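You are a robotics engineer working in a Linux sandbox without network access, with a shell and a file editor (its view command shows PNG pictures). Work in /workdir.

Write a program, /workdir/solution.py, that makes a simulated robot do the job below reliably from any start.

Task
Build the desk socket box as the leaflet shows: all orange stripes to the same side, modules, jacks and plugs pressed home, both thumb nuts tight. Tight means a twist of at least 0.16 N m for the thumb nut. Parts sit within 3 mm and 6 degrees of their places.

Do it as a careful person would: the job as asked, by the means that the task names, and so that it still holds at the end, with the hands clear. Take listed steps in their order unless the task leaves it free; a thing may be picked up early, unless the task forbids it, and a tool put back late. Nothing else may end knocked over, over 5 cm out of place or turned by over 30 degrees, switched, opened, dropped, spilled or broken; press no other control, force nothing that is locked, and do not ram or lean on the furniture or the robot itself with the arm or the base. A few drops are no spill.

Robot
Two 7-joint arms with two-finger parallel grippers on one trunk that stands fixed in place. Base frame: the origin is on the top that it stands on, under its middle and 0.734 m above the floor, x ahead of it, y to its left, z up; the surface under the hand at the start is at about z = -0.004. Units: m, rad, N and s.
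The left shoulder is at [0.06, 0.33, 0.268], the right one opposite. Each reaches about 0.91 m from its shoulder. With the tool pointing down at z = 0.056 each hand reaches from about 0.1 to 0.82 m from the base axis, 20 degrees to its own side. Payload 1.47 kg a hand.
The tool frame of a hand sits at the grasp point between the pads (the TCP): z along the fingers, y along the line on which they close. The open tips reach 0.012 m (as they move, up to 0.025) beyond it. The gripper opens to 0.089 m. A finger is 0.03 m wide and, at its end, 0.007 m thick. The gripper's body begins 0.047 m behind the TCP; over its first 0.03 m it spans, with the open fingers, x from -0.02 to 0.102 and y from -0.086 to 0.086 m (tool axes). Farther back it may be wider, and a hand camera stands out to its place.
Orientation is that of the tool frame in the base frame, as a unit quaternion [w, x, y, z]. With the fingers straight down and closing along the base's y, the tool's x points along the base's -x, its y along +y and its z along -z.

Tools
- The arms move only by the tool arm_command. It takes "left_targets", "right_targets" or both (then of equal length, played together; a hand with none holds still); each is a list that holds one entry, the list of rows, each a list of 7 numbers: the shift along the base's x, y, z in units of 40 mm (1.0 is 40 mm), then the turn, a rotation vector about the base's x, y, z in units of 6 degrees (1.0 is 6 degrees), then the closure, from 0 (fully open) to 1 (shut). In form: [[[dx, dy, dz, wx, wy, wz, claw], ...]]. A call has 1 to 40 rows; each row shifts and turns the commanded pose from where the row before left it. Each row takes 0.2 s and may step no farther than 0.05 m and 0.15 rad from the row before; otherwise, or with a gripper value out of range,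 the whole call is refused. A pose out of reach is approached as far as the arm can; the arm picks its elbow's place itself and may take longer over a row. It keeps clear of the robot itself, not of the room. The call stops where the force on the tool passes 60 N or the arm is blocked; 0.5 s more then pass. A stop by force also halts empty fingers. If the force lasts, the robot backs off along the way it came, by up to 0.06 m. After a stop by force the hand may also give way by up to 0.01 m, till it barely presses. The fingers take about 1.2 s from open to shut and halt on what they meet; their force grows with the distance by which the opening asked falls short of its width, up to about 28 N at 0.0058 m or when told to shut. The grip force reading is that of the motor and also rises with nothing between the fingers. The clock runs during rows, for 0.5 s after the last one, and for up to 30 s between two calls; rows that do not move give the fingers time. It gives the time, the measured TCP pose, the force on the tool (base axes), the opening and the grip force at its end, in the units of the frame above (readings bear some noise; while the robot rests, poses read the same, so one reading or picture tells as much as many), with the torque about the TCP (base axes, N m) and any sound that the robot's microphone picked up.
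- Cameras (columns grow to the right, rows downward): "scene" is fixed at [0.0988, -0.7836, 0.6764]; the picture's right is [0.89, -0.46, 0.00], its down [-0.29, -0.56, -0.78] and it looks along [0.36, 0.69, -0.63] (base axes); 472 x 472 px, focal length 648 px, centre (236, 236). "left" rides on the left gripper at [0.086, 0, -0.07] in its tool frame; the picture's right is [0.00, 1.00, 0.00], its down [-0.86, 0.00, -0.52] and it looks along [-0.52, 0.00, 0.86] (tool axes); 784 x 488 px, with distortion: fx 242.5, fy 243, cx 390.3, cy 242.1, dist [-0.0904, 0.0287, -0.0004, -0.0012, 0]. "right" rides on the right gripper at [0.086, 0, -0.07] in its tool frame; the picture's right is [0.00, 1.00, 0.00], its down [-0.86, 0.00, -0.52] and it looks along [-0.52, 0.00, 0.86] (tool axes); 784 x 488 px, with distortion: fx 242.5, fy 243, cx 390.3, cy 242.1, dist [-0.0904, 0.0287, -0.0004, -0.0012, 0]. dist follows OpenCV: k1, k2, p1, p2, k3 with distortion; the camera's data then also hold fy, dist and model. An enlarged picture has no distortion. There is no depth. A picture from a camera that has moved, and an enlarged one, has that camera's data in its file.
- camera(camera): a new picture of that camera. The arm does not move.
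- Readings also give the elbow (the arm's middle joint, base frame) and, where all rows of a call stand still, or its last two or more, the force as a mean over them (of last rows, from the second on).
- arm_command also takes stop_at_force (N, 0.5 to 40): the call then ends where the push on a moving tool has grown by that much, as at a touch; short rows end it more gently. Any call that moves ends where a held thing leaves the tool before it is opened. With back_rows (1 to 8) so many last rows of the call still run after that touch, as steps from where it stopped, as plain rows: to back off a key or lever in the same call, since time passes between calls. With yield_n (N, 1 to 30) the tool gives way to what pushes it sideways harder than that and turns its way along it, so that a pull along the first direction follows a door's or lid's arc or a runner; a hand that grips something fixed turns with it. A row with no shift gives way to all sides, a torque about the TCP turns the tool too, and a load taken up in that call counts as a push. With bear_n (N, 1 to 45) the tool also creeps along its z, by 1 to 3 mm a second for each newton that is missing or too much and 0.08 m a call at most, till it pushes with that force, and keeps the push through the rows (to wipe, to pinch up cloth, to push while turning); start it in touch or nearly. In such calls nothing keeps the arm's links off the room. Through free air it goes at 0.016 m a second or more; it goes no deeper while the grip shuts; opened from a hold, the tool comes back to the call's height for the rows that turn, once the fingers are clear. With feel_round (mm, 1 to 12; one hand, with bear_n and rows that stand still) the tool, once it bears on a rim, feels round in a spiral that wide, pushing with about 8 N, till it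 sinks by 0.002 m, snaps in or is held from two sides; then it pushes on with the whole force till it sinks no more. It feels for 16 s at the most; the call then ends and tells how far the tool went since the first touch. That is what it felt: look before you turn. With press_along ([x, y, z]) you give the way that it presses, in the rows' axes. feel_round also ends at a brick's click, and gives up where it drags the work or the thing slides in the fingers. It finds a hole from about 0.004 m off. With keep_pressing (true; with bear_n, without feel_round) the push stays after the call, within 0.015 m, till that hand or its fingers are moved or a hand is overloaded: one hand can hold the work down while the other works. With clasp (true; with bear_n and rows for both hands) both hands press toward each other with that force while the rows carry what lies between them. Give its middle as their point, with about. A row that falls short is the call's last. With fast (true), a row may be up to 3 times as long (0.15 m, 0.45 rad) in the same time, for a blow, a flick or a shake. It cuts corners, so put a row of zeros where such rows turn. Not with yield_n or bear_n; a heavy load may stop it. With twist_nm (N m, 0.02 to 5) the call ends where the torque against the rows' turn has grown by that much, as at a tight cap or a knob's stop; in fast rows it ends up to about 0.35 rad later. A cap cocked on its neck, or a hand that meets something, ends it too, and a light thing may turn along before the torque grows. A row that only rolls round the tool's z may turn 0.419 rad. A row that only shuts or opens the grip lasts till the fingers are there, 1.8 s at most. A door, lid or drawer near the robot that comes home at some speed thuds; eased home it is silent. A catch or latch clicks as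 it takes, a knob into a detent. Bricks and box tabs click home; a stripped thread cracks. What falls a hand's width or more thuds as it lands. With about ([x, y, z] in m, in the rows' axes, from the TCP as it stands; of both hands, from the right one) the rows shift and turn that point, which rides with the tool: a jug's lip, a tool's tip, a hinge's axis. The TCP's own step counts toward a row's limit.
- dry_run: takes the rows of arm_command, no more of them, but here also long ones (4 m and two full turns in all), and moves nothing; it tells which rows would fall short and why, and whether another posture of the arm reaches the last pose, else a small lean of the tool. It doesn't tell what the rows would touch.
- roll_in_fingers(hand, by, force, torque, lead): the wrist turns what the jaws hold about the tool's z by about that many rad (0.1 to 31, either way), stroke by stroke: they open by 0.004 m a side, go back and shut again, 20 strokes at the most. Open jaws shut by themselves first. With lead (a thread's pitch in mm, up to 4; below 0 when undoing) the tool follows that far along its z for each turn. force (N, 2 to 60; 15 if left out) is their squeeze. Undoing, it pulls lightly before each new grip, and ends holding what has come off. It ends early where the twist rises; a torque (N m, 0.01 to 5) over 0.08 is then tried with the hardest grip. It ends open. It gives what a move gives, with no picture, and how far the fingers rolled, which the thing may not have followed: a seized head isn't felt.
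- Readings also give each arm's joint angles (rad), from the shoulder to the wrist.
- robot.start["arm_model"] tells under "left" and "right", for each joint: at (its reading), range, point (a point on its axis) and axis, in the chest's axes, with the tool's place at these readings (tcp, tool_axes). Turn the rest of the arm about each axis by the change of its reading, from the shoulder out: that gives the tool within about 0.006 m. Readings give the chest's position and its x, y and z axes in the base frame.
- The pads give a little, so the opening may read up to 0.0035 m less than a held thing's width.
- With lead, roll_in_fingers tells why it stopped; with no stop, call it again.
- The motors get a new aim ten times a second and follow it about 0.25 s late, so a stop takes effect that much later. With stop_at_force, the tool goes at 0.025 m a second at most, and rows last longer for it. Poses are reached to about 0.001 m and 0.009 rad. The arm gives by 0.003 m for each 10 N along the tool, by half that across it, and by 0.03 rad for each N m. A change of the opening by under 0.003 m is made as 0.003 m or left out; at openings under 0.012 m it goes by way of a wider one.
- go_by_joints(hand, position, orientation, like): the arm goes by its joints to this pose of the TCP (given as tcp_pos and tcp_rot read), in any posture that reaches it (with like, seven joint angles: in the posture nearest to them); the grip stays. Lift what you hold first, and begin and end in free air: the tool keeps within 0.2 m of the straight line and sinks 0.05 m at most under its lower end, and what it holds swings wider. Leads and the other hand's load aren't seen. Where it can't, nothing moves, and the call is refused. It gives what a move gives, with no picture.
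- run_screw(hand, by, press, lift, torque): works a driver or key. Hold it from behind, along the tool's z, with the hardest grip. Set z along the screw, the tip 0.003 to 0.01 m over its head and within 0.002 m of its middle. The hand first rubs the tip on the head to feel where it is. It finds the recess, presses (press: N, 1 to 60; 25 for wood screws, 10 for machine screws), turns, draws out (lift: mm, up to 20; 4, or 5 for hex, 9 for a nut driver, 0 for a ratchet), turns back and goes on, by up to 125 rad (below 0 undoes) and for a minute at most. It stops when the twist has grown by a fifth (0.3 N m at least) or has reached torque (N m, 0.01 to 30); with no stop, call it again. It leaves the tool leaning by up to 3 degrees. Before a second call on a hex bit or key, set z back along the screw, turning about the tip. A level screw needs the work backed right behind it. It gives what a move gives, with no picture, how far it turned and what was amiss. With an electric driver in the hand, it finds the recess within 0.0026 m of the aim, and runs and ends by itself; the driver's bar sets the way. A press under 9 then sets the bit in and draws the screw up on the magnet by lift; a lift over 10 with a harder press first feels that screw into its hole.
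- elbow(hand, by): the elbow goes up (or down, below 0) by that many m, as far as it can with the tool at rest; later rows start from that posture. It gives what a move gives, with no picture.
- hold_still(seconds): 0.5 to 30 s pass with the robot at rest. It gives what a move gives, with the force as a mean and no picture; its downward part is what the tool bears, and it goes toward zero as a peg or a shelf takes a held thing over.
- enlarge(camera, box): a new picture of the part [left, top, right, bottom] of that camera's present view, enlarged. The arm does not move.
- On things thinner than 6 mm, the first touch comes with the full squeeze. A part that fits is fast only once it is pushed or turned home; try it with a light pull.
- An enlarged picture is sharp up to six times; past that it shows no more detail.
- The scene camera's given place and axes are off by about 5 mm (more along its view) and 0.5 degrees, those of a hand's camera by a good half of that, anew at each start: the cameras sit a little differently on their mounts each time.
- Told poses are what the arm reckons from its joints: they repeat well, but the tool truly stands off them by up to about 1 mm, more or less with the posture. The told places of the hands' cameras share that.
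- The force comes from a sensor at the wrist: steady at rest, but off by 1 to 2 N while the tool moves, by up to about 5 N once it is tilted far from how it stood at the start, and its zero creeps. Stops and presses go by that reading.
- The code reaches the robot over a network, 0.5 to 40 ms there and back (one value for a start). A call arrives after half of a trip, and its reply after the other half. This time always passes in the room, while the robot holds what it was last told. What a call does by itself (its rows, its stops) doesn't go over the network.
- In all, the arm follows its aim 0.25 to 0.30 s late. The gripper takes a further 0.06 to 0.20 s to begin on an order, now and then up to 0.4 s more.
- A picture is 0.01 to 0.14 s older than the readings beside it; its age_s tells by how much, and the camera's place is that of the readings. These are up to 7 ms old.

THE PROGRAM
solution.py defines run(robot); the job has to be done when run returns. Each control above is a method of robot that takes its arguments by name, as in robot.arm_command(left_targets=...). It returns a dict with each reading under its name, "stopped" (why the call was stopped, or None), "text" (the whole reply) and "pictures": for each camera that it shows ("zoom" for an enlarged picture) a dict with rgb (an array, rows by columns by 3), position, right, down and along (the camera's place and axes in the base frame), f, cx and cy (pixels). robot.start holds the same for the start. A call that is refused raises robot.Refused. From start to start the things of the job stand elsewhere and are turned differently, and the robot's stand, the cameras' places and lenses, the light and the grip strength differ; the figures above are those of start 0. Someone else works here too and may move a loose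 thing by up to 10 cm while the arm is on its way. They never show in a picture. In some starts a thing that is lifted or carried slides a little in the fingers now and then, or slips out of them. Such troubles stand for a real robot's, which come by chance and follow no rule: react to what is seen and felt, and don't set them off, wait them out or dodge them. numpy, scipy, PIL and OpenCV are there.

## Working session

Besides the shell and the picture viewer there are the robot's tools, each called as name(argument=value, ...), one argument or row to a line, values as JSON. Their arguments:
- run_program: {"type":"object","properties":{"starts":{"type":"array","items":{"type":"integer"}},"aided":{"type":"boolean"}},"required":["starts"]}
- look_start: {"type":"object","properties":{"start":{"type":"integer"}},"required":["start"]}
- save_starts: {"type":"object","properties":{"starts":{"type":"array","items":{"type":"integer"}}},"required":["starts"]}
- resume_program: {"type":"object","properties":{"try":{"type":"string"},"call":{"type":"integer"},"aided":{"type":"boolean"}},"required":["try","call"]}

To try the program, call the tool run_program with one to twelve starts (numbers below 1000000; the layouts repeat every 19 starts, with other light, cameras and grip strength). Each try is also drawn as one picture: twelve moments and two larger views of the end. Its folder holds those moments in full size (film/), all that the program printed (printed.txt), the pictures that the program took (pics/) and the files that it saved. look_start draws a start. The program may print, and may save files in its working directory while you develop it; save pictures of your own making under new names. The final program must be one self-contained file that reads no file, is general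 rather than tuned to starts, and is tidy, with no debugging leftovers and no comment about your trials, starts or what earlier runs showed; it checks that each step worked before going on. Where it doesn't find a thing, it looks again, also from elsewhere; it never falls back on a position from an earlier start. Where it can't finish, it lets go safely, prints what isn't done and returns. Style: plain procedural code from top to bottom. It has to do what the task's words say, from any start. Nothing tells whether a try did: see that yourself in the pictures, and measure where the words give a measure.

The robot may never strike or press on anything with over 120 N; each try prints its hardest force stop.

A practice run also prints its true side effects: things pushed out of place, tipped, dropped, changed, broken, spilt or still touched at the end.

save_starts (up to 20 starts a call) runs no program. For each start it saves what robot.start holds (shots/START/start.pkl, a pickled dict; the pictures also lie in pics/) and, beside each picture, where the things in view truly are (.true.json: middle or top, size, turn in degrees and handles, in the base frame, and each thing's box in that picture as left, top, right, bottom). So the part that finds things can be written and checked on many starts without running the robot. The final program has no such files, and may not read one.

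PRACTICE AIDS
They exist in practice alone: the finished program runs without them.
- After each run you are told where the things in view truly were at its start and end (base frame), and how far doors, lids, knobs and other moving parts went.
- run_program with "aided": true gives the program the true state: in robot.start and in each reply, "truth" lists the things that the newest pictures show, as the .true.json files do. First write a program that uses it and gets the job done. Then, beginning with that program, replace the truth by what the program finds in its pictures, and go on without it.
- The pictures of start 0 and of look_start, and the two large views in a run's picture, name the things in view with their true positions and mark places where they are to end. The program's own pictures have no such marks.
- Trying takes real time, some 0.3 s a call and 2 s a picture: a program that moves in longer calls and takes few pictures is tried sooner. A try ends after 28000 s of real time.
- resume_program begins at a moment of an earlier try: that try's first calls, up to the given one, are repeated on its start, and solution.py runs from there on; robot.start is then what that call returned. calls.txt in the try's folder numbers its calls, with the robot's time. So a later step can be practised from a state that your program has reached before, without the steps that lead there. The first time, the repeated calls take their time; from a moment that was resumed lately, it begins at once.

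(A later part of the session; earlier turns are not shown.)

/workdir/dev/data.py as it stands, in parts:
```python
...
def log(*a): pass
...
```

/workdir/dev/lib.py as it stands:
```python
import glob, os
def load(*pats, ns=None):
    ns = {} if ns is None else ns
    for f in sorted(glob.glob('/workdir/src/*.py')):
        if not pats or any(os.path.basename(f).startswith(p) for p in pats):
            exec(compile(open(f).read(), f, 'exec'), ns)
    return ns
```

```bash
cd /workdir; cat dev/ld.py; ls dev; grep -h -i "adaptor" shots/*/pics/*.true.json | head -3; python3 - <<'E'
import json,glob
for f in sorted(glob.glob('/workdir/shots/*/*.true.json')+glob.glob('/workdir/shots/*/pics/*.true.json'))[:60]:
    d=json.load(open(f))
    L=d if isinstance(d,list) else d.get('things',d)
    for t in L:
        if isinstance(t,dict) and ('adaptor' in t.get('name','') or 'charger' in t.get('name','')): print(f[-40:],t)
E
```

```text
exec(open('/workdir/dev/data.py').read())
import re
def first_loads(pat,name=None):
    """(run, picture number) of the first look at the load after each pick"""
    for run in sorted(glob.glob('runs/%s*'%pat)):
        g=None
        for l in open(run+'/log.txt'):
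            if ' gripped ' in l: g=l
            elif ' picture ' in l and g:
                if name is None or name in g: yield run,int(l.split()[2])
                g=None
def load_view(run,n,M):
    v=get_view(run,n,M); m=M[n-1]; v['camera']=m['hand_camera']; set_screens(v,[(np.eye(4),b) for b in hand_screens(m['width'])]); return v,m
def judge(v,shape,in_hand):
    middle=apply(in_hand,shape['middle']); span = np.array([4 * MM, 0.8 * MM, 4 * MM, 1.5 * DEG, 6 * DEG, 1.5 * DEG])
    t, share = fit_pose(v, shape, in_hand, 0.3 * span, (0.15 * MM, 0.1 * MM, 0.15 * MM, 0.2 * DEG, 0.2 * DEG, 0.1 * DEG))
    slides = [np.array([x * MM, 0, z * MM, 0, angle * DEG, 0]) for x, z in ((0, 0), (0, 7), (-6, 3), (6, 3)) for angle in (-11, 0, 11)]
    slid, better = max((fit_pose(v, shape, nudged(in_hand, slide, middle), span, 0.4 * span) for slide in slides), key=lambda fit: fit[1] - 3 * off_by(fit[0], t))
    return t,share,slid,better,(apply(slid,shape['middle'])-middle)/MM,turn_between(in_hand,slid)[1]/DEG
if __name__=='__main__':
    MM_={}; out={}
    for run,n in first_loads(sys.argv[1],sys.argv[2] if len(sys.argv)>2 else None):
        M=MM_.setdefault(run,None) or metas(run); MM_[run]=M; v,m=load_view(run,n,M)
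        if not m['held']: continue
        t,share,slid,better,d,a=judge(v,SHAPES[m['held']],m['in_hand'])
        out.setdefault(m['held'].split()[-1],[]).append('%s%.0f/%.0f(%.1f,%.1f,%.0f)'%('*%s:%d:'%(run[-2:],n)*bool(better>share+.15+3*off_by(slid,t)),share*100,better*100,d[0],d[2],a))
    for k,o in out.items(): print(k,len(o),' '.join(x for x in o if len(sys.argv)>2 or x[0]=='*'))
B
L
O
S
T
V
ba.py
ba1.py
ba2.py
ba3.py
ba4.py
base0.py
build.py
c1.py
c2.py
d1.py
d2.py
d3.py
data.py
devlog.py
e_nut.py
e_probe.py
e_run.py
e_survey.py
e_try.py
ed.py
fake.py
hm.py
hue.py
ins.py
k1.py
last.sh
ld.py
lf.py
lf2.py
lib.py
o2.py
ortho.py
ov.py
p1.py
pole.py
pr.py
pr2.py
resume.txt
sl.py
tile.py
tr.py
way.py
{"time_s": 0.0, "things": [{"name": "socket housing", "centre": [0.222, -0.149, 0.023], "size": [0.372, 0.076, 0.054], "yaw": -180.0, "tilt": 0, "foot_top_z": [-0.004, 0.05], "box": [-50, -110, 218, 143]}, {"name": "end cap", "centre": [0.263, -0.271, 0.016], "size": [0.035, 0.066, 0.04], "yaw": -37.0, "tilt": 0, "foot_top_z": [-0.004, 0.036], "box": [-341, -214, 19, 13]}, {"name": "end cap", "centre": [0.339, -0.355, 0.016], "size": [0.035, 0.066, 0.04], "yaw": -75.0, "tilt": 0, "foot_top_z": [-0.004, 0.036], "box": [-252, -47, 13, 111]}, {"name": "switch module", "centre": [0.415, 0.382, 0.014], "size": [0.045, 0.045, 0.035], "yaw": -27.0, "tilt": 0, "foot_top_z": [-0.004, 0.031], "box": [568, 125, 636, 178]}, {"name": "socket module", "centre": [0.306, -0.054, 0.012], "size": [0.045, 0.045, 0.032], "yaw": 153.0, "tilt": 0, "foot_top_z": [-0.004, 0.028], "box": [192, -9, 261, 75]}, {"name": "socket module", "centre": [0.376, 0.233, 0.012], "size": [0.045, 0.045, 0.032], "yaw": -103.0, "tilt": 0, "foot_top_z": [-0.004, 0.028], "box": [466, 84, 527, 140]}, {"name": "charging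 module", "centre": [0.319, 0.301, 0.012], "size": [0.045, 0.045, 0.032], "yaw": 0.0, "tilt": 0, "foot_top_z": [-0.004, 0.028], "box": [531, 23, 607, 81]}, {"name": "phone module", "centre": [0.376, 0.042, 0.012], "size": [0.045, 0.045, 0.032], "yaw": 166.0, "tilt": 0, "foot_top_z": [-0.004, 0.028], "box": [303, 83, 351, 138]}, {"name": "network jack", "centre": [0.275, 0.09, 0.004], "size": [0.017, 0.019, 0.024], "yaw": 135.0, "tilt": 85, "foot_top_z": [-0.005, 0.014], "box": [351, -23, 380, 21]}, {"name": "network jack", "centre": [0.401, 0.297, 0.004], "size": [0.017, 0.019, 0.024], "yaw": -26.0, "tilt": 85, "foot_top_z": [-0.005, 0.014], "box": [522, 123, 552, 149]}, {"name": "network jack", "centre": [0.586, -0.327, 0.004], "size": [0.017, 0.019, 0.024], "yaw": -118.0, "tilt": 85, "foot_top_z": [-0.005, 0.014], "box": [119, 249, 143, 267]}, {"name": "network jack", "centre": [0.439, -0.149, 0.004], "size": [0.017, 0.019, 0.024], "yaw": 30.0, "tilt": 85, "foot_top_z": [-0.005, 0.014], "box": [180, 155, 210, 180]}, {"name": "tablet charger", "centre": [0.456, -0.203, 0.009], "size": [0.036, 0.026, 0.061], "yaw": 84.0, "tilt": 90, "foot_top_z": [-0.004, 0.022], "box": [138, 158, 187, 207]}, {"name": "power adaptor", "centre": [0.383, -0.042, 0.011], "size": [0.04, 0.03, 0.069], "yaw": 16.0, "tilt": 90, "foot_top_z": [-0.004, 0.026], "box": [219, 98, 289, 148]}, {"name": "stick light", "centre": [0.43, -0.43, 0.035], "size": [0.02, 0.01, 0.048], "yaw": -98.0, "tilt": 0, "foot_top_z": [0.011, 0.059], "box": [-187, 140, -68, 170]}, {"name": "thumb nut", "centre": [0.299, 0.154, 0.003], "size": [0.025, 0.024, 0.014], "yaw": 39.0, "tilt": 0, "foot_top_z": [-0.004, 0.01], "box": [417, 13, 442, 45]}]}
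{"time_s": 0.0, "things": [{"name": "socket housing", "centre": [0.222, -0.149, 0.023], "size": [0.372, 0.076, 0.054], "yaw": -180.0, "tilt": 0, "foot_top_z": [-0.004, 0.05], "box": [542, -81, 737, 124]}, {"name": "end cap", "centre": [0.263, -0.271, 0.016], "size": [0.035, 0.066, 0.04], "yaw": -37.0, "tilt": 0, "foot_top_z": [-0.004, 0.036], "box": [474, -51, 566, 12]}, {"name": "end cap", "centre": [0.339, -0.355, 0.016], "size": [0.035, 0.066, 0.04], "yaw": -75.0, "tilt": 0, "foot_top_z": [-0.004, 0.036], "box": [404, 6, 450, 90]}, {"name": "switch module", "centre": [0.415, 0.382, 0.014], "size": [0.045, 0.045, 0.035], "yaw": -27.0, "tilt": 0, "foot_top_z": [-0.004, 0.031]}, {"name": "socket module", "centre": [0.306, -0.054, 0.012], "size": [0.045, 0.045, 0.032], "yaw": 153.0, "tilt": 0, "foot_top_z": [-0.004, 0.028], "box": [662, -76, 822, 54]}, {"name": "socket module", "centre": [0.376, 0.233, 0.012], "size": [0.045, 0.045, 0.032], "yaw": -103.0, "tilt": 0, "foot_top_z": [-0.004, 0.028], "box": [932, 55, 984, 90]}, {"name": "charging module", "centre": [0.319, 0.301, 0.012], "size": [0.045, 0.045, 0.032], "yaw": 0.0, "tilt": 0, "foot_top_z": [-0.004, 0.028]}, {"name": "phone module", "centre": [0.376, 0.042, 0.012], "size": [0.045, 0.045, 0.032], "yaw": 166.0, "tilt": 0, "foot_top_z": [-0.004, 0.028], "box": [697, 44, 845, 121]}, {"name": "network jack", "centre": [0.275, 0.09, 0.004], "size": [0.017, 0.019, 0.024], "yaw": 135.0, "tilt": 85, "foot_top_z": [-0.005, 0.014], "box": [955, -175, 1093, -67]}, {"name": "network jack", "centre": [0.401, 0.297, 0.004], "size": [0.017, 0.019, 0.024], "yaw": -26.0, "tilt": 85, "foot_top_z": [-0.005, 0.014]}, {"name": "network jack", "centre": [0.586, -0.327, 0.004], "size": [0.017, 0.019, 0.024], "yaw": -118.0, "tilt": 85,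 "foot_top_z": [-0.005, 0.014], "box": [422, 229, 440, 247]}, {"name": "network jack", "centre": [0.439, -0.149, 0.004], "size": [0.017, 0.019, 0.024], "yaw": 30.0, "tilt": 85, "foot_top_z": [-0.005, 0.014], "box": [554, 135, 575, 160]}, {"name": "tablet charger", "centre": [0.456, -0.203, 0.009], "size": [0.036, 0.026, 0.061], "yaw": 84.0, "tilt": 90, "foot_top_z": [-0.004, 0.022], "box": [504, 134, 546, 184]}, {"name": "power adaptor", "centre": [0.383, -0.042, 0.011], "size": [0.04, 0.03, 0.069], "yaw": 16.0, "tilt": 90, "foot_top_z": [-0.004, 0.026], "box": [624, 78, 707, 129]}, {"name": "stick light", "centre": [0.43, -0.43, 0.035], "size": [0.02, 0.01, 0.048], "yaw": -98.0, "tilt": 0, "foot_top_z": [0.011, 0.059], "box": [350, 132, 370, 147]}, {"name": "thumb nut", "centre": [0.299, 0.154, 0.003], "size": [0.025, 0.024, 0.014], "yaw": 39.0, "tilt": 0, "foot_top_z": [-0.004, 0.01]}]}
{"time_s": 0.0, "things": [{"name": "socket housing", "centre": [0.222, -0.149, 0.023], "size": [0.372, 0.076, 0.054], "yaw": -180.0, "tilt": 0, "foot_top_z": [-0.004, 0.05], "box": [10, 261, 236, 376]}, {"name": "end cap", "centre": [0.263, -0.271, 0.016], "size": [0.035, 0.066, 0.04], "yaw": -37.0, "tilt": 0, "foot_top_z": [-0.004, 0.036], "box": [144, 341, 184, 404]}, {"name": "end cap", "centre": [0.339, -0.355, 0.016], "size": [0.035, 0.066, 0.04], "yaw": -75.0, "tilt": 0, "foot_top_z": [-0.004, 0.036], "box": [219, 365, 277, 430]}, {"name": "switch module", "centre": [0.415, 0.382, 0.014], "size": [0.045, 0.045, 0.035], "yaw": -27.0, "tilt": 0, "foot_top_z": [-0.004, 0.031], "box": [100, 110, 126, 134]}, {"name": "socket module", "centre": [0.306, -0.054, 0.012], "size": [0.045, 0.045, 0.032], "yaw": 153.0, "tilt": 0, "foot_top_z": [-0.004, 0.028], "box": [120, 246, 154, 280]}, {"name":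 "socket module", "centre": [0.376, 0.233, 0.012], "size": [0.045, 0.045, 0.032], "yaw": -103.0, "tilt": 0, "foot_top_z": [-0.004, 0.028], "box": [105, 147, 132, 176]}, {"name": "charging module", "centre": [0.319, 0.301, 0.012], "size": [0.045, 0.045, 0.032], "yaw": 0.0, "tilt": 0, "foot_top_z": [-0.004, 0.028], "box": [64, 137, 94, 167]}, {"name": "phone module", "centre": [0.376, 0.042, 0.012], "size": [0.045, 0.045, 0.032], "yaw": 166.0, "tilt": 0, "foot_top_z": [-0.004, 0.028], "box": [142, 200, 172, 233]}, {"name": "network jack", "centre": [0.275, 0.09, 0.004], "size": [0.017, 0.019, 0.024], "yaw": 135.0, "tilt": 85, "foot_top_z": [-0.005, 0.014], "box": [82, 215, 101, 230]}, {"name": "network jack", "centre": [0.401, 0.297, 0.004], "size": [0.017, 0.019, 0.024], "yaw": -26.0, "tilt": 85, "foot_top_z": [-0.005, 0.014], "box": [115, 140, 128, 149]}, {"name": "network jack", "centre": [0.586, -0.327, 0.004], "size": [0.017, 0.019, 0.024], "yaw": -118.0, "tilt": 85, "foot_top_z": [-0.005, 0.014], "box": [384, 313, 401, 333]}, {"name": "network jack", "centre": [0.439, -0.149, 0.004], "size": [0.017, 0.019, 0.024], "yaw": 30.0, "tilt": 85, "foot_top_z": [-0.005, 0.014], "box": [233, 269, 251, 289]}, {"name": "tablet charger", "centre": [0.456, -0.203, 0.009], "size": [0.036, 0.026, 0.061], "yaw": 84.0, "tilt": 90, "foot_top_z": [-0.004, 0.022], "box": [248, 277, 294, 310]}, {"name": "power adaptor", "centre": [0.383, -0.042, 0.011], "size": [0.04, 0.03, 0.069], "yaw": 16.0, "tilt": 90, "foot_top_z": [-0.004, 0.026], "box": [162, 229, 204, 264]}, {"name": "stick light", "centre": [0.43, -0.43, 0.035], "size": [0.02, 0.01, 0.048], "yaw": -98.0, "tilt": 0, "foot_top_z": [0.011, 0.059], "box": [337, 388, 354, 420]}, {"name": "thumb nut", "centre": [0.299, 0.154, 0.003], "size":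 [0.025, 0.024, 0.014], "yaw": 39.0, "tilt": 0, "foot_top_z": [-0.004, 0.01], "box": [86, 191, 101, 204]}]}
/workdir/shots/0/pics/000_left.true.json {'name': 'tablet charger', 'centre': [0.456, -0.203, 0.009], 'size': [0.036, 0.026, 0.061], 'yaw': 84.0, 'tilt': 90, 'foot_top_z': [-0.004, 0.022], 'box': [138, 158, 187, 207]}
/workdir/shots/0/pics/000_left.true.json {'name': 'power adaptor', 'centre': [0.383, -0.042, 0.011], 'size': [0.04, 0.03, 0.069], 'yaw': 16.0, 'tilt': 90, 'foot_top_z': [-0.004, 0.026], 'box': [219, 98, 289, 148]}
workdir/shots/0/pics/000_right.true.json {'name': 'tablet charger', 'centre': [0.456, -0.203, 0.009], 'size': [0.036, 0.026, 0.061], 'yaw': 84.0, 'tilt': 90, 'foot_top_z': [-0.004, 0.022], 'box': [504, 134, 546, 184]}
workdir/shots/0/pics/000_right.true.json {'name': 'power adaptor', 'centre': [0.383, -0.042, 0.011], 'size': [0.04, 0.03, 0.069], 'yaw': 16.0, 'tilt': 90, 'foot_top_z': [-0.004, 0.026], 'box': [624, 78, 707, 129]}
workdir/shots/0/pics/000_scene.true.json {'name': 'tablet charger', 'centre': [0.456, -0.203, 0.009], 'size': [0.036, 0.026, 0.061], 'yaw': 84.0, 'tilt': 90, 'foot_top_z': [-0.004, 0.022], 'box': [248, 277, 294, 310]}
workdir/shots/0/pics/000_scene.true.json {'name': 'power adaptor', 'centre': [0.383, -0.042, 0.011], 'size': [0.04, 0.03, 0.069], 'yaw': 16.0, 'tilt': 90, 'foot_top_z': [-0.004, 0.026], 'box': [162, 229, 204, 264]}
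/workdir/shots/1/pics/000_left.true.json {'name': 'tablet charger', 'centre': [0.429, -0.076, 0.012], 'size': [0.036, 0.026, 0.061], 'yaw': -165.0, 'tilt': 90, 'foot_top_z': [-0.001, 0.025], 'box': [182, 171, 228, 202]}
/workdir/shots/1/pics/000_left.true.json {'name': 'power adaptor', 'centre': [0.277, -0.294, 0.014], 'size': [0.04, 0.03, 0.069], 'yaw': 64.0, 'tilt': 90, 'foot_top_z': [-0.001, 0.029], 'box': [-187, -19, 9, 104]}
workdir/shots/1/pics/000_right.true.json {'name': 'tablet charger', 'centre': [0.429, -0.076, 0.012], 'size': [0.036, 0.026, 0.061], 'yaw': -165.0, 'tilt': 90, 'foot_top_z': [-0.001, 0.025], 'box': [380, 171, 419, 200]}
workdir/shots/1/pics/000_right.true.json {'name': 'power adaptor', 'centre': [0.277, -0.294, 0.014], 'size': [0.04, 0.03, 0.069], 'yaw': 64.0, 'tilt': 90, 'foot_top_z': [-0.001, 0.029], 'box': [226, 59, 269, 120]}
workdir/shots/1/pics/000_scene.true.json {'name': 'tablet charger', 'centre': [0.429, -0.076, 0.012], 'size': [0.036, 0.026, 0.061], 'yaw': -165.0, 'tilt': 90, 'foot_top_z': [-0.001, 0.025], 'box': [277, 218, 308, 241]}
workdir/shots/1/pics/000_scene.true.json {'name': 'power adaptor', 'centre': [0.277, -0.294, 0.014], 'size': [0.04, 0.03, 0.069], 'yaw': 64.0, 'tilt': 90, 'foot_top_z': [-0.001, 0.029], 'box': [354, 316, 393, 352]}
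workdir/shots/10/pics/000_left.true.json {'name': 'tablet charger', 'centre': [0.353, -0.536, 0.008], 'size': [0.036, 0.026, 0.061], 'yaw': 77.0, 'tilt': 90, 'foot_top_z': [-0.005, 0.021], 'box': [-196, -51, -1, 75]}
workdir/shots/10/pics/000_left.true.json {'name': 'power adaptor', 'centre': [0.423, -0.654, 0.01], 'size': [0.04, 0.03, 0.069], 'yaw': 102.0, 'tilt': 90, 'foot_top_z': [-0.005, 0.025], 'box': [-215, 43, -41, 138]}
orkdir/shots/10/pics/000_right.true.json {'name': 'tablet charger', 'centre': [0.353, -0.536, 0.008], 'size': [0.036, 0.026, 0.061], 'yaw': 77.0, 'tilt': 90, 'foot_top_z': [-0.005, 0.021], 'box': [310, 108, 339, 154]}
orkdir/shots/10/pics/000_right.true.json {'name': 'power adaptor', 'centre': [0.423, -0.654, 0.01], 'size': [0.04, 0.03, 0.069], 'yaw': 102.0, 'tilt': 90, 'foot_top_z': [-0.005, 0.025], 'box': [245, 154, 284, 199]}
orkdir/shots/10/pics/000_scene.true.json {'name': 'tablet charger', 'centre': [0.353, -0.536, 0.008], 'size': [0.036, 0.026, 0.061], 'yaw': 77.0, 'tilt': 90, 'foot_top_z': [-0.005, 0.021], 'box': [324, 311, 355, 333]}
orkdir/shots/10/pics/000_scene.true.json {'name': 'power adaptor', 'centre': [0.423, -0.654, 0.01], 'size': [0.04, 0.03, 0.069], 'yaw': 102.0, 'tilt': 90, 'foot_top_z': [-0.005, 0.025], 'box': [382, 339, 417, 371]}
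workdir/shots/11/pics/000_left.true.json {'name': 'tablet charger', 'centre': [0.319, -0.454, 0.011], 'size': [0.036, 0.026, 0.061], 'yaw': -89.0, 'tilt': 90, 'foot_top_z': [-0.002, 0.024], 'box': [-84, 65, 48, 140]}
workdir/shots/11/pics/000_left.true.json {'name': 'power adaptor', 'centre': [0.408, -0.239, 0.013], 'size': [0.04, 0.03, 0.069], 'yaw': 32.0, 'tilt': 90, 'foot_top_z': [-0.002, 0.028], 'box': [179, 163, 231, 207]}
orkdir/shots/11/pics/000_right.true.json {'name': 'tablet charger', 'centre': [0.319, -0.454, 0.011], 'size': [0.036, 0.026, 0.061], 'yaw': -89.0, 'tilt': 90, 'foot_top_z': [-0.002, 0.024], 'box': [393, 39, 429, 105]}
< truncated lines 100-122 >
...'size': [0.04, 0.03, 0.069], 'yaw': 25.0, 'tilt': 90, 'foot_top_z': [-0.006, 0.024]}
orkdir/shots/15/pics/000_right.true.json {'name': 'tablet charger', 'centre': [0.199, -0.309, 0.007], 'size': [0.036, 0.026, 0.061], 'yaw': -19.0, 'tilt': 90, 'foot_top_z': [-0.006, 0.02], 'box': [117, -48, 200, 27]}
orkdir/shots/15/pics/000_right.true.json {'name': 'power adaptor', 'centre': [0.261, -0.514, 0.009], 'size': [0.04, 0.03, 0.069], 'yaw': 25.0, 'tilt': 90, 'foot_top_z': [-0.006, 0.024], 'box': [-75, 7, 66, 92]}
orkdir/shots/15/pics/000_scene.true.json {'name': 'tablet charger', 'centre': [0.199, -0.309, 0.007], 'size': [0.036, 0.026, 0.061], 'yaw': -19.0, 'tilt': 90, 'foot_top_z': [-0.006, 0.02], 'box': [150, 302, 176, 332]}
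orkdir/shots/15/pics/000_scene.true.json {'name': 'power adaptor', 'centre': [0.261, -0.514, 0.009], 'size': [0.04, 0.03, 0.069], 'yaw': 25.0, 'tilt': 90, 'foot_top_z': [-0.006, 0.024], 'box': [189, 391, 228, 440]}
workdir/shots/16/pics/000_left.true.json {'name': 'tablet charger', 'centre': [0.175, -0.139, 0.012], 'size': [0.036, 0.026, 0.061], 'yaw': 102.0, 'tilt': 90, 'foot_top_z': [-0.001, 0.025], 'box': [121, 4, 183, 72]}
workdir/shots/16/pics/000_left.true.json {'name': 'power adaptor', 'centre': [0.304, -0.555, 0.014], 'size': [0.04, 0.03, 0.069], 'yaw': 71.0, 'tilt': 90, 'foot_top_z': [-0.001, 0.029], 'box': [-200, 87, -60, 160]}
orkdir/shots/16/pics/000_right.true.json {'name': 'tablet charger', 'centre': [0.175, -0.139, 0.012], 'size': [0.036, 0.026, 0.061], 'yaw': 102.0, 'tilt': 90, 'foot_top_z': [-0.001, 0.025], 'box': [420, -47, 458, -24]}
orkdir/shots/16/pics/000_right.true.json {'name': 'power adaptor', 'centre': [0.304, -0.555, 0.014], 'size': [0.04, 0.03, 0.069], 'yaw': 71.0, 'tilt': 90, 'foot_top_z': [-0.001, 0.029], 'box': [50, 28, 135, 110]}
orkdir/shots/16/pics/000_scene.true.json {'name': 'tablet charger', 'centre': [0.175, -0.139, 0.012], 'size': [0.036, 0.026, 0.061], 'yaw': 102.0, 'tilt': 90, 'foot_top_z': [-0.001, 0.025], 'box': [313, 270, 343, 296]}
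orkdir/shots/16/pics/000_scene.true.json {'name': 'power adaptor', 'centre': [0.304, -0.555, 0.014], 'size': [0.04, 0.03, 0.069], 'yaw': 71.0, 'tilt': 90, 'foot_top_z': [-0.001, 0.029], 'box': [413, 176, 437, 198]}
workdir/shots/17/pics/000_left.true.json {'name': 'tablet charger', 'centre': [0.117, -0.147, 0.005], 'size': [0.036, 0.026, 0.061], 'yaw': -149.0, 'tilt': 90, 'foot_top_z': [-0.008, 0.018]}
workdir/shots/17/pics/000_left.true.json {'name': 'power adaptor', 'centre': [0.413, -0.344, 0.007], 'size': [0.04, 0.03, 0.069], 'yaw': -176.0, 'tilt': 90, 'foot_top_z': [-0.008, 0.022]}
orkdir/shots/17/pics/000_right.true.json {'name': 'tablet charger', 'centre': [0.117, -0.147, 0.005], 'size': [0.036, 0.026, 0.061], 'yaw': -149.0, 'tilt': 90, 'foot_top_z': [-0.008, 0.018]}
orkdir/shots/17/pics/000_right.true.json {'name': 'power adaptor', 'centre': [0.413, -0.344, 0.007], 'size': [0.04, 0.03, 0.069], 'yaw': -176.0, 'tilt': 90, 'foot_top_z': [-0.008, 0.022], 'box': [120, 116, 188, 154]}
orkdir/shots/17/pics/000_scene.true.json {'name': 'tablet charger', 'centre': [0.117, -0.147, 0.005], 'size': [0.036, 0.026, 0.061], 'yaw': -149.0, 'tilt': 90, 'foot_top_z': [-0.008, 0.018], 'box': [289, 314, 318, 337]}
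orkdir/shots/17/pics/000_scene.true.json {'name': 'power adaptor', 'centre': [0.413, -0.344, 0.007], 'size': [0.04, 0.03, 0.069], 'yaw': -176.0, 'tilt': 90, 'foot_top_z': [-0.008, 0.022], 'box': [379, 206, 408, 226]}
workdir/shots/18/pics/000_left.true.json {'name': 'tablet charger', 'centre': [0.662, -0.398, 0.008], 'size': [0.036, 0.026, 0.061], 'yaw': -133.0, 'tilt': 90, 'foot_top_z': [-0.005, 0.021], 'box': [177, 281, 204, 306]}
workdir/shots/18/pics/000_left.true.json {'name': 'power adaptor', 'centre': [0.453, -0.171, 0.01], 'size': [0.04, 0.03, 0.069], 'yaw': 33.0, 'tilt': 90, 'foot_top_z': [-0.005, 0.025], 'box': [245, 183, 289, 222]}
orkdir/shots/18/pics/000_right.true.json {'name': 'tablet charger', 'centre': [0.662, -0.398, 0.008], 'size': [0.036, 0.026, 0.061], 'yaw': -133.0, 'tilt': 90, 'foot_top_z': [-0.005, 0.021], 'box': [339, 286, 364, 309]}
orkdir/shots/18/pics/000_right.true.json {'name': 'power adaptor', 'centre': [0.453, -0.171, 0.01], 'size': [0.04, 0.03, 0.069], 'yaw': 33.0, 'tilt': 90, 'foot_top_z': [-0.005, 0.025], 'box': [444, 197, 487, 233]}
orkdir/shots/18/pics/000_scene.true.json {'name': 'tablet charger', 'centre': [0.662, -0.398, 0.008], 'size': [0.036, 0.026, 0.061], 'yaw': -133.0, 'tilt': 90, 'foot_top_z': [-0.005, 0.021], 'box': [382, 266, 419, 293]}
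orkdir/shots/18/pics/000_scene.true.json {'name': 'power adaptor', 'centre': [0.453, -0.171, 0.01], 'size': [0.04, 0.03, 0.069], 'yaw': 33.0, 'tilt': 90, 'foot_top_z': [-0.005, 0.025], 'box': [226, 216, 263, 245]}
/workdir/shots/2/pics/000_left.true.json {'name': 'tablet charger', 'centre': [0.448, -0.073, 0.004], 'size': [0.036, 0.026, 0.061], 'yaw': -80.0, 'tilt': 90, 'foot_top_z': [-0.009, 0.017], 'box': [296, 172, 326, 210]}
/workdir/shots/2/pics/000_left.true.json {'name': 'power adaptor', 'centre': [0.187, -0.164, 0.006], 'size': [0.04, 0.03, 0.069], 'yaw': 113.0, 'tilt': 90, 'foot_top_z': [-0.009, 0.021], 'box': [175, -51, 245, 41]}
workdir/shots/2/pics/000_right.true.json {'name': 'tablet charger', 'centre': [0.448, -0.073, 0.004], 'size': [0.036, 0.026, 0.061], 'yaw': -80.0, 'tilt': 90, 'foot_top_z': [-0.009, 0.017], 'box': [519, 179, 554, 221]}
workdir/shots/2/pics/000_right.true.json {'name': 'power adaptor', 'centre': [0.187, -0.164, 0.006], 'size': [0.04, 0.03, 0.069], 'yaw': 113.0, 'tilt': 90, 'foot_top_z': [-0.009, 0.021], 'box': [494, -50, 556, 9]}
workdir/shots/2/pics/000_scene.true.json {'name': 'tablet charger', 'centre': [0.448, -0.073, 0.004], 'size': [0.036, 0.026, 0.061], 'yaw': -80.0, 'tilt': 90, 'foot_top_z': [-0.009, 0.017], 'box': [227, 188, 246, 215]}
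workdir/shots/2/pics/000_scene.true.json {'name': 'power adaptor', 'centre': [0.187, -0.164, 0.006], 'size': [0.04, 0.03, 0.069], 'yaw': 113.0, 'tilt': 90, 'foot_top_z': [-0.009, 0.021], 'box': [274, 284, 302, 318]}
/workdir/shots/3/pics/000_left.true.json {'name': 'tablet charger', 'centre': [0.214, -0.254, 0.007], 'size': [0.036, 0.026, 0.061], 'yaw': -3.0, 'tilt': 90, 'foot_top_z': [-0.006, 0.02], 'box': [-240, -19, -158, 40]}
/workdir/shots/3/pics/000_left.true.json {'name': 'power adaptor', 'centre': [0.133, -0.168, 0.009], 'size': [0.04, 0.03, 0.069], 'yaw': -155.0, 'tilt': 90, 'foot_top_z': [-0.006, 0.024], 'box': [-341, -214, -168, -66]}
workdir/shots/3/pics/000_right.true.json {'name': 'tablet charger', 'centre': [0.214, -0.254, 0.007], 'size': [0.036, 0.026, 0.061], 'yaw': -3.0, 'tilt': 90, 'foot_top_z': [-0.006, 0.02]}
workdir/shots/3/pics/000_right.true.json {'name': 'power adaptor', 'centre': [0.133, -0.168, 0.009], 'size': [0.04, 0.03, 0.069], 'yaw': -155.0, 'tilt': 90, 'foot_top_z': [-0.006, 0.024]}
workdir/shots/3/pics/000_scene.true.json {'name': 'tablet charger', 'centre': [0.214, -0.254, 0.007], 'size': [0.036, 0.026, 0.061], 'yaw': -3.0, 'tilt': 90, 'foot_top_z': [-0.006, 0.02]}
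workdir/shots/3/pics/000_scene.true.json {'name': 'power adaptor', 'centre': [0.133, -0.168, 0.009], 'size': [0.04, 0.03, 0.069], 'yaw': -155.0, 'tilt': 90, 'foot_top_z': [-0.006, 0.024]}
/workdir/shots/4/pics/000_left.true.json {'name': 'tablet charger', 'centre': [0.191, -0.227, 0.011], 'size': [0.036, 0.026, 0.061], 'yaw': -17.0, 'tilt': 90, 'foot_top_z': [-0.002, 0.024], 'box': [-341, -214, -52, -50]}
/workdir/shots/4/pics/000_left.true.json {'name': 'power adaptor', 'centre': [0.472, -0.141, 0.013], 'size': [0.04, 0.03, 0.069], 'yaw': 157.0, 'tilt': 90, 'foot_top_z': [-0.002, 0.028], 'box': [154, 192, 203, 229]}
workdir/shots/4/pics/000_right.true.json {'name': 'tablet charger', 'centre': [0.191, -0.227, 0.011], 'size': [0.036, 0.026, 0.061], 'yaw': -17.0, 'tilt': 90, 'foot_top_z': [-0.002, 0.024]}
workdir/shots/4/pics/000_right.true.json {'name': 'power adaptor', 'centre': [0.472, -0.141, 0.013], 'size': [0.04, 0.03, 0.069], 'yaw': 157.0, 'tilt': 90, 'foot_top_z': [-0.002, 0.028], 'box': [323, 166, 378, 211]}
workdir/shots/4/pics/000_scene.true.json {'name': 'tablet charger', 'centre': [0.191, -0.227, 0.011], 'size': [0.036, 0.026, 0.061], 'yaw': -17.0, 'tilt': 90, 'foot_top_z': [-0.002, 0.024], 'box': [367, 255, 395, 272]}
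workdir/shots/4/pics/000_scene.true.json {'name': 'power adaptor', 'centre': [0.472, -0.141, 0.013], 'size': [0.04, 0.03, 0.069], 'yaw': 157.0, 'tilt': 90, 'foot_top_z': [-0.002, 0.028], 'box': [295, 161, 323, 181]}
/workdir/shots/5/pics/000_left.true.json {'name': 'tablet charger', 'centre': [0.197, -0.528, 0.009], 'size': [0.036, 0.026, 0.061], 'yaw': -149.0, 'tilt': 90, 'foot_top_z': [-0.004, 0.022]}
/workdir/shots/5/pics/000_left.true.json {'name': 'power adaptor', 'centre': [0.065, -0.544, 0.011], 'size': [0.04, 0.03, 0.069], 'yaw': -61.0, 'tilt': 90, 'foot_top_z': [-0.004, 0.026]}
workdir/shots/5/pics/000_right.true.json {'name': 'tablet charger', 'centre': [0.197, -0.528, 0.009], 'size': [0.036, 0.026, 0.061], 'yaw': -149.0, 'tilt': 90, 'foot_top_z': [-0.004, 0.022], 'box': [496, 131, 550, 176]}
workdir/shots/5/pics/000_right.true.json {'name': 'power adaptor', 'centre': [0.065, -0.544, 0.011], 'size': [0.04, 0.03, 0.069], 'yaw': -61.0, 'tilt': 90, 'foot_top_z': [-0.004, 0.026], 'box': [505, -25, 565, 73]}
workdir/shots/5/pics/000_scene.true.json {'name': 'tablet charger', 'centre': [0.197, -0.528, 0.009], 'size': [0.036, 0.026, 0.061], 'yaw': -149.0, 'tilt': 90, 'foot_top_z': [-0.004, 0.022], 'box': [272, 303, 302, 324]}
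workdir/shots/5/pics/000_scene.true.json {'name': 'power adaptor', 'centre': [0.065, -0.544, 0.011], 'size': [0.04, 0.03, 0.069], 'yaw': -61.0, 'tilt': 90, 'foot_top_z': [-0.004, 0.026], 'box': [236, 330, 262, 360]}
/workdir/shots/6/pics/000_left.true.json {'name': 'tablet charger', 'centre': [0.208, -0.403, 0.006], 'size': [0.036, 0.026, 0.061], 'yaw': 94.0, 'tilt': 90, 'foot_top_z': [-0.007, 0.019], 'box': [-207, -20, -21, 86]}
/workdir/shots/6/pics/000_left.true.json {'name': 'power adaptor', 'centre': [0.432, -0.096, 0.008], 'size': [0.04, 0.03, 0.069], 'yaw': -58.0, 'tilt': 90, 'foot_top_z': [-0.007, 0.023], 'box': [206, 190, 250, 229]}
workdir/shots/6/pics/000_right.true.json {'name': 'tablet charger', 'centre': [0.208, -0.403, 0.006], 'size': [0.036, 0.026, 0.061], 'yaw': 94.0, 'tilt': 90, 'foot_top_z': [-0.007, 0.019], 'box': [42, -83, 125, -48]}
workdir/shots/6/pics/000_right.true.json {'name': 'power adaptor', 'centre': [0.432, -0.096, 0.008], 'size': [0.04, 0.03, 0.069], 'yaw': -58.0, 'tilt': 90, 'foot_top_z': [-0.007, 0.023], 'box': [394, 131, 441, 190]}
workdir/shots/6/pics/000_scene.true.json {'name': 'tablet charger', 'centre': [0.208, -0.403, 0.006], 'size': [0.036, 0.026, 0.061], 'yaw': 94.0, 'tilt': 90, 'foot_top_z': [-0.007, 0.019], 'box': [365, 164, 393, 183]}
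workdir/shots/6/pics/000_scene.true.json {'name': 'power adaptor', 'centre': [0.432, -0.096, 0.008], 'size': [0.04, 0.03, 0.069], 'yaw': -58.0, 'tilt': 90, 'foot_top_z': [-0.007, 0.023], 'box': [224, 212, 261, 237]}
/workdir/shots/7/pics/000_left.true.json {'name': 'tablet charger', 'centre': [0.342, -0.275, 0.005], 'size': [0.036, 0.026, 0.061], 'yaw': -80.0, 'tilt': 90, 'foot_top_z': [-0.008, 0.018], 'box': [-7, 30, 104, 114]}
/workdir/shots/7/pics/000_left.true.json {'name': 'power adaptor', 'centre': [0.237, -0.585, 0.007], 'size': [0.04, 0.03, 0.069], 'yaw': -115.0, 'tilt': 90, 'foot_top_z': [-0.008, 0.022]}
workdir/shots/7/pics/000_right.true.json {'name': 'tablet charger', 'centre': [0.342, -0.275, 0.005], 'size': [0.036, 0.026, 0.061], 'yaw': -80.0, 'tilt': 90, 'foot_top_z': [-0.008, 0.018], 'box': [390, 100, 418, 145]}
workdir/shots/7/pics/000_right.true.json {'name': 'power adaptor', 'centre': [0.237, -0.585, 0.007], 'size': [0.04, 0.03, 0.069], 'yaw': -115.0, 'tilt': 90, 'foot_top_z': [-0.008, 0.022], 'box': [145, -5, 200, 76]}
workdir/shots/7/pics/000_scene.true.json {'name': 'tablet charger', 'centre': [0.342, -0.275, 0.005], 'size': [0.036, 0.026, 0.061], 'yaw': -80.0, 'tilt': 90, 'foot_top_z': [-0.008, 0.018], 'box': [275, 252, 300, 281]}
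workdir/shots/7/pics/000_scene.true.json {'name': 'power adaptor', 'centre': [0.237, -0.585, 0.007], 'size': [0.04, 0.03, 0.069], 'yaw': -115.0, 'tilt': 90, 'foot_top_z': [-0.008, 0.022], 'box': [376, 376, 420, 413]}
/workdir/shots/8/pics/000_left.true.json {'name': 'tablet charger', 'centre': [0.339, -0.43, 0.011], 'size': [0.036, 0.026, 0.061], 'yaw': 175.0, 'tilt': 90, 'foot_top_z': [-0.002, 0.024], 'box': [37, 116, 111, 151]}
/workdir/shots/8/pics/000_left.true.json {'name': 'power adaptor', 'centre': [0.403, -0.567, 0.013], 'size': [0.04, 0.03, 0.069], 'yaw': 80.0, 'tilt': 90, 'foot_top_z': [-0.002, 0.028], 'box': [-57, 147, 49, 203]}
workdir/shots/8/pics/000_right.true.json {'name': 'tablet charger', 'centre': [0.339, -0.43, 0.011], 'size': [0.036, 0.026, 0.061], 'yaw': 175.0, 'tilt': 90, 'foot_top_z': [-0.002, 0.024], 'box': [303, 118, 346, 148]}
workdir/shots/8/pics/000_right.true.json {'name': 'power adaptor', 'centre': [0.403, -0.567, 0.013], 'size': [0.04, 0.03, 0.069], 'yaw': 80.0, 'tilt': 90, 'foot_top_z': [-0.002, 0.028], 'box': [230, 154, 266, 201]}
workdir/shots/8/pics/000_scene.true.json {'name': 'tablet charger', 'centre': [0.339, -0.43, 0.011], 'size': [0.036, 0.026, 0.061], 'yaw': 175.0, 'tilt': 90, 'foot_top_z': [-0.002, 0.024], 'box': [358, 228, 383, 244]}
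workdir/shots/8/pics/000_scene.true.json {'name': 'power adaptor', 'centre': [0.403, -0.567, 0.013], 'size': [0.04, 0.03, 0.069], 'yaw': 80.0, 'tilt': 90, 'foot_top_z': [-0.002, 0.028], 'box': [411, 195, 430, 223]}
/workdir/shots/9/pics/000_left.true.json {'name': 'tablet charger', 'centre': [0.089, -0.124, 0.006], 'size': [0.036, 0.026, 0.061], 'yaw': 25.0, 'tilt': 90, 'foot_top_z': [-0.007, 0.019]}
/workdir/shots/9/pics/000_left.true.json {'name': 'power adaptor', 'centre': [0.381, -0.066, 0.008], 'size': [0.04, 0.03, 0.069], 'yaw': -139.0, 'tilt': 90, 'foot_top_z': [-0.007, 0.023], 'box': [230, 157, 274, 200]}
workdir/shots/9/pics/000_right.true.json {'name': 'tablet charger', 'centre': [0.089, -0.124, 0.006], 'size': [0.036, 0.026, 0.061], 'yaw': 25.0, 'tilt': 90, 'foot_top_z': [-0.007, 0.019]}
workdir/shots/9/pics/000_right.true.json {'name': 'power adaptor', 'centre': [0.381, -0.066, 0.008], 'size': [0.04, 0.03, 0.069], 'yaw': -139.0, 'tilt': 90, 'foot_top_z': [-0.007, 0.023], 'box': [463, 108, 530, 168]}
workdir/shots/9/pics/000_scene.true.json {'name': 'tablet charger', 'centre': [0.089, -0.124, 0.006], 'size': [0.036, 0.026, 0.061], 'yaw': 25.0, 'tilt': 90, 'foot_top_z': [-0.007, 0.019], 'box': [270, 267, 295, 291]}
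workdir/shots/9/pics/000_scene.true.json {'name': 'power adaptor', 'centre': [0.381, -0.066, 0.008], 'size': [0.04, 0.03, 0.069], 'yaw': -139.0, 'tilt': 90, 'foot_top_z': [-0.007, 0.023], 'box': [214, 169, 237, 197]}
```

```bash
cd /workdir; cat dev/O; grep -n "inspect adaptor\|inspect charger" -B1 runs/030_*/log.txt runs/028_start21/log.txt | grep picture | awk '{print $1,$4}' | tr '\n' ';'
```

```text
#!/usr/bin/env python3
"""O name cols scale run n.. run n..: pictures with the pose of the named things (as held after that picture) drawn in"""
exec(open('/workdir/dev/data.py').read())
ims=[]
for a in sys.argv[4:]:
    if not a.isdigit(): run=sorted(glob.glob('/workdir/runs/%s*'%a),key=len)[0]; M=metas(run); continue
    n=int(a); v=get_view(run,n,M); im=image(v)
    for m,col in ((M[n-1],(0,0,255)),(M[min(n,len(M)-1)],(0,255,0))):
        for name,t in m['things']+([(m['held'],M[n-1]['tool']@m['in_hand'])] if m['held'] and M[n-1]['held'] else []):
            if sys.argv[1] in name and t is not None: draw(v,SHAPES[name],t,im,col,int(2.6/float(sys.argv[3])))
    cv2.putText(im,a,(5,45),0,1.5,(255,0,255),4); ims.append(im)
sheet(ims,int(sys.argv[2]),float(sys.argv[3]))
runs/030_start30/log.txt-798-1197.7 right;runs/030_start30/log.txt-814-1222.5 right;runs/030_start30/log.txt-867-1290.1 left;runs/030_start30/log.txt-969-1405.7 right;runs/030_start32/log.txt-1072-1488.7 left;runs/030_start32/log.txt-1090-1519.4 right;runs/030_start32/log.txt-1125-1577.5 left;runs/030_start32/log.txt-1136-1587.1 left;runs/030_start32/log.txt-1145-1597.1 left;runs/030_start32/log.txt-1185-1659.2 left;runs/030_start32/log.txt-1194-1667.3 left;runs/030_start32/log.txt-1211-1698.9 right;runs/030_start33/log.txt-1655-1538.7 right;runs/030_start33/log.txt-1667-1545.2 right;runs/030_start33/log.txt-1700-1579.2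 left;runs/030_start33/log.txt-1759-1631.4 right;runs/030_start33/log.txt-1788-1660.6 right;runs/030_start33/log.txt-1824-1685.5 right;runs/030_start35/log.txt-861-1302.5 left;runs/030_start35/log.txt-877-1326.2 left;runs/030_start35/log.txt-911-1383.2 right;runs/030_start38/log.txt-1195-1628.3 left;runs/030_start38/log.txt-1217-1655.1 left;runs/030_start38/log.txt-1253-1702.8 left;runs/030_start38/log.txt-1272-1734.3 right;runs/030_start38/log.txt-1286-1754.1 left;runs/028_start21/log.txt-1074-1461.1 left;runs/028_start21/log.txt-1083-1467.0 left;runs/028_start21/log.txt-1107-1494.2 left;runs/028_start21/log.txt-1120-1502.9 left;runs/028_start21/log.txt-1136-1511.4 left;runs/028_start21/log.txt-1148-1523.8 left;runs/028_start21/log.txt-1163-1533.8 left;runs/028_start21/log.txt-1250-1636.6 left;runs/028_start21/log.txt-1285-1683.1 left;runs/028_start21/log.txt-1302-1709.3 left;runs/028_start21/log.txt-1312-1718.0 left;runs/028_start21/log.txt-1322-1726.7 left;runs/028_start21/log.txt-1332-1736.3 left;runs/028_start21/log.txt-1342-1745.7 left;runs/028_start21/log.txt-1352-1755.9 left;runs/028_start21/log.txt-1362-1764.5 left;
```

```bash
cd /workdir; cat > dev/pg.py <<'E'
exec(open('/workdir/dev/data.py').read())
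import re
def plug_pics(pats,name):
    for pat in pats:
      for run in sorted(glob.glob('runs/%s*'%pat)):
        for l in open(run+'/log.txt'):
            if ' picture ' in l: n=int(l.split()[2])
            if ' inspect %s ->'%name in l: yield run,n
if __name__=='__main__':
  for name in ('adaptor','charger'):
    print(name,' '.join('%s %d'%(r[5:],n) for r,n in plug_pics(['030','028','027','026'],name)))
E
python3 dev/pg.py
```

```text
adaptor 030_start30 151 030_start30 166 030_start32 170 030_start32 172 030_start32 174 030_start32 181 030_start32 183 030_start32 188 030_start33 187 030_start33 192 030_start33 197 030_start35 141 030_start38 191 030_start38 196 030_start38 198 028_start21 175 028_start21 177 028_start21 179 028_start21 197 028_start21 202 028_start21 204 028_start21 206 028_start21 208 028_start21 210 028_start21 212 028_start21 214 027_start1 29
charger 030_start30 137 030_start30 142 030_start32 160 030_start32 165 030_start33 175 030_start33 177 030_start33 182 030_start35 131 030_start35 136 030_start38 181 030_start38 186 028_start21 164 028_start21 166 028_start21 171 028_start21 173 028_start21 191 027_start1 22
```

```bash
cd /workdir; dev/O adaptor 3 0.62 030_start30 151 166 030_start33 192 197 030_start35 141 030_start38 191 && echo ok
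```

```text
ok
```

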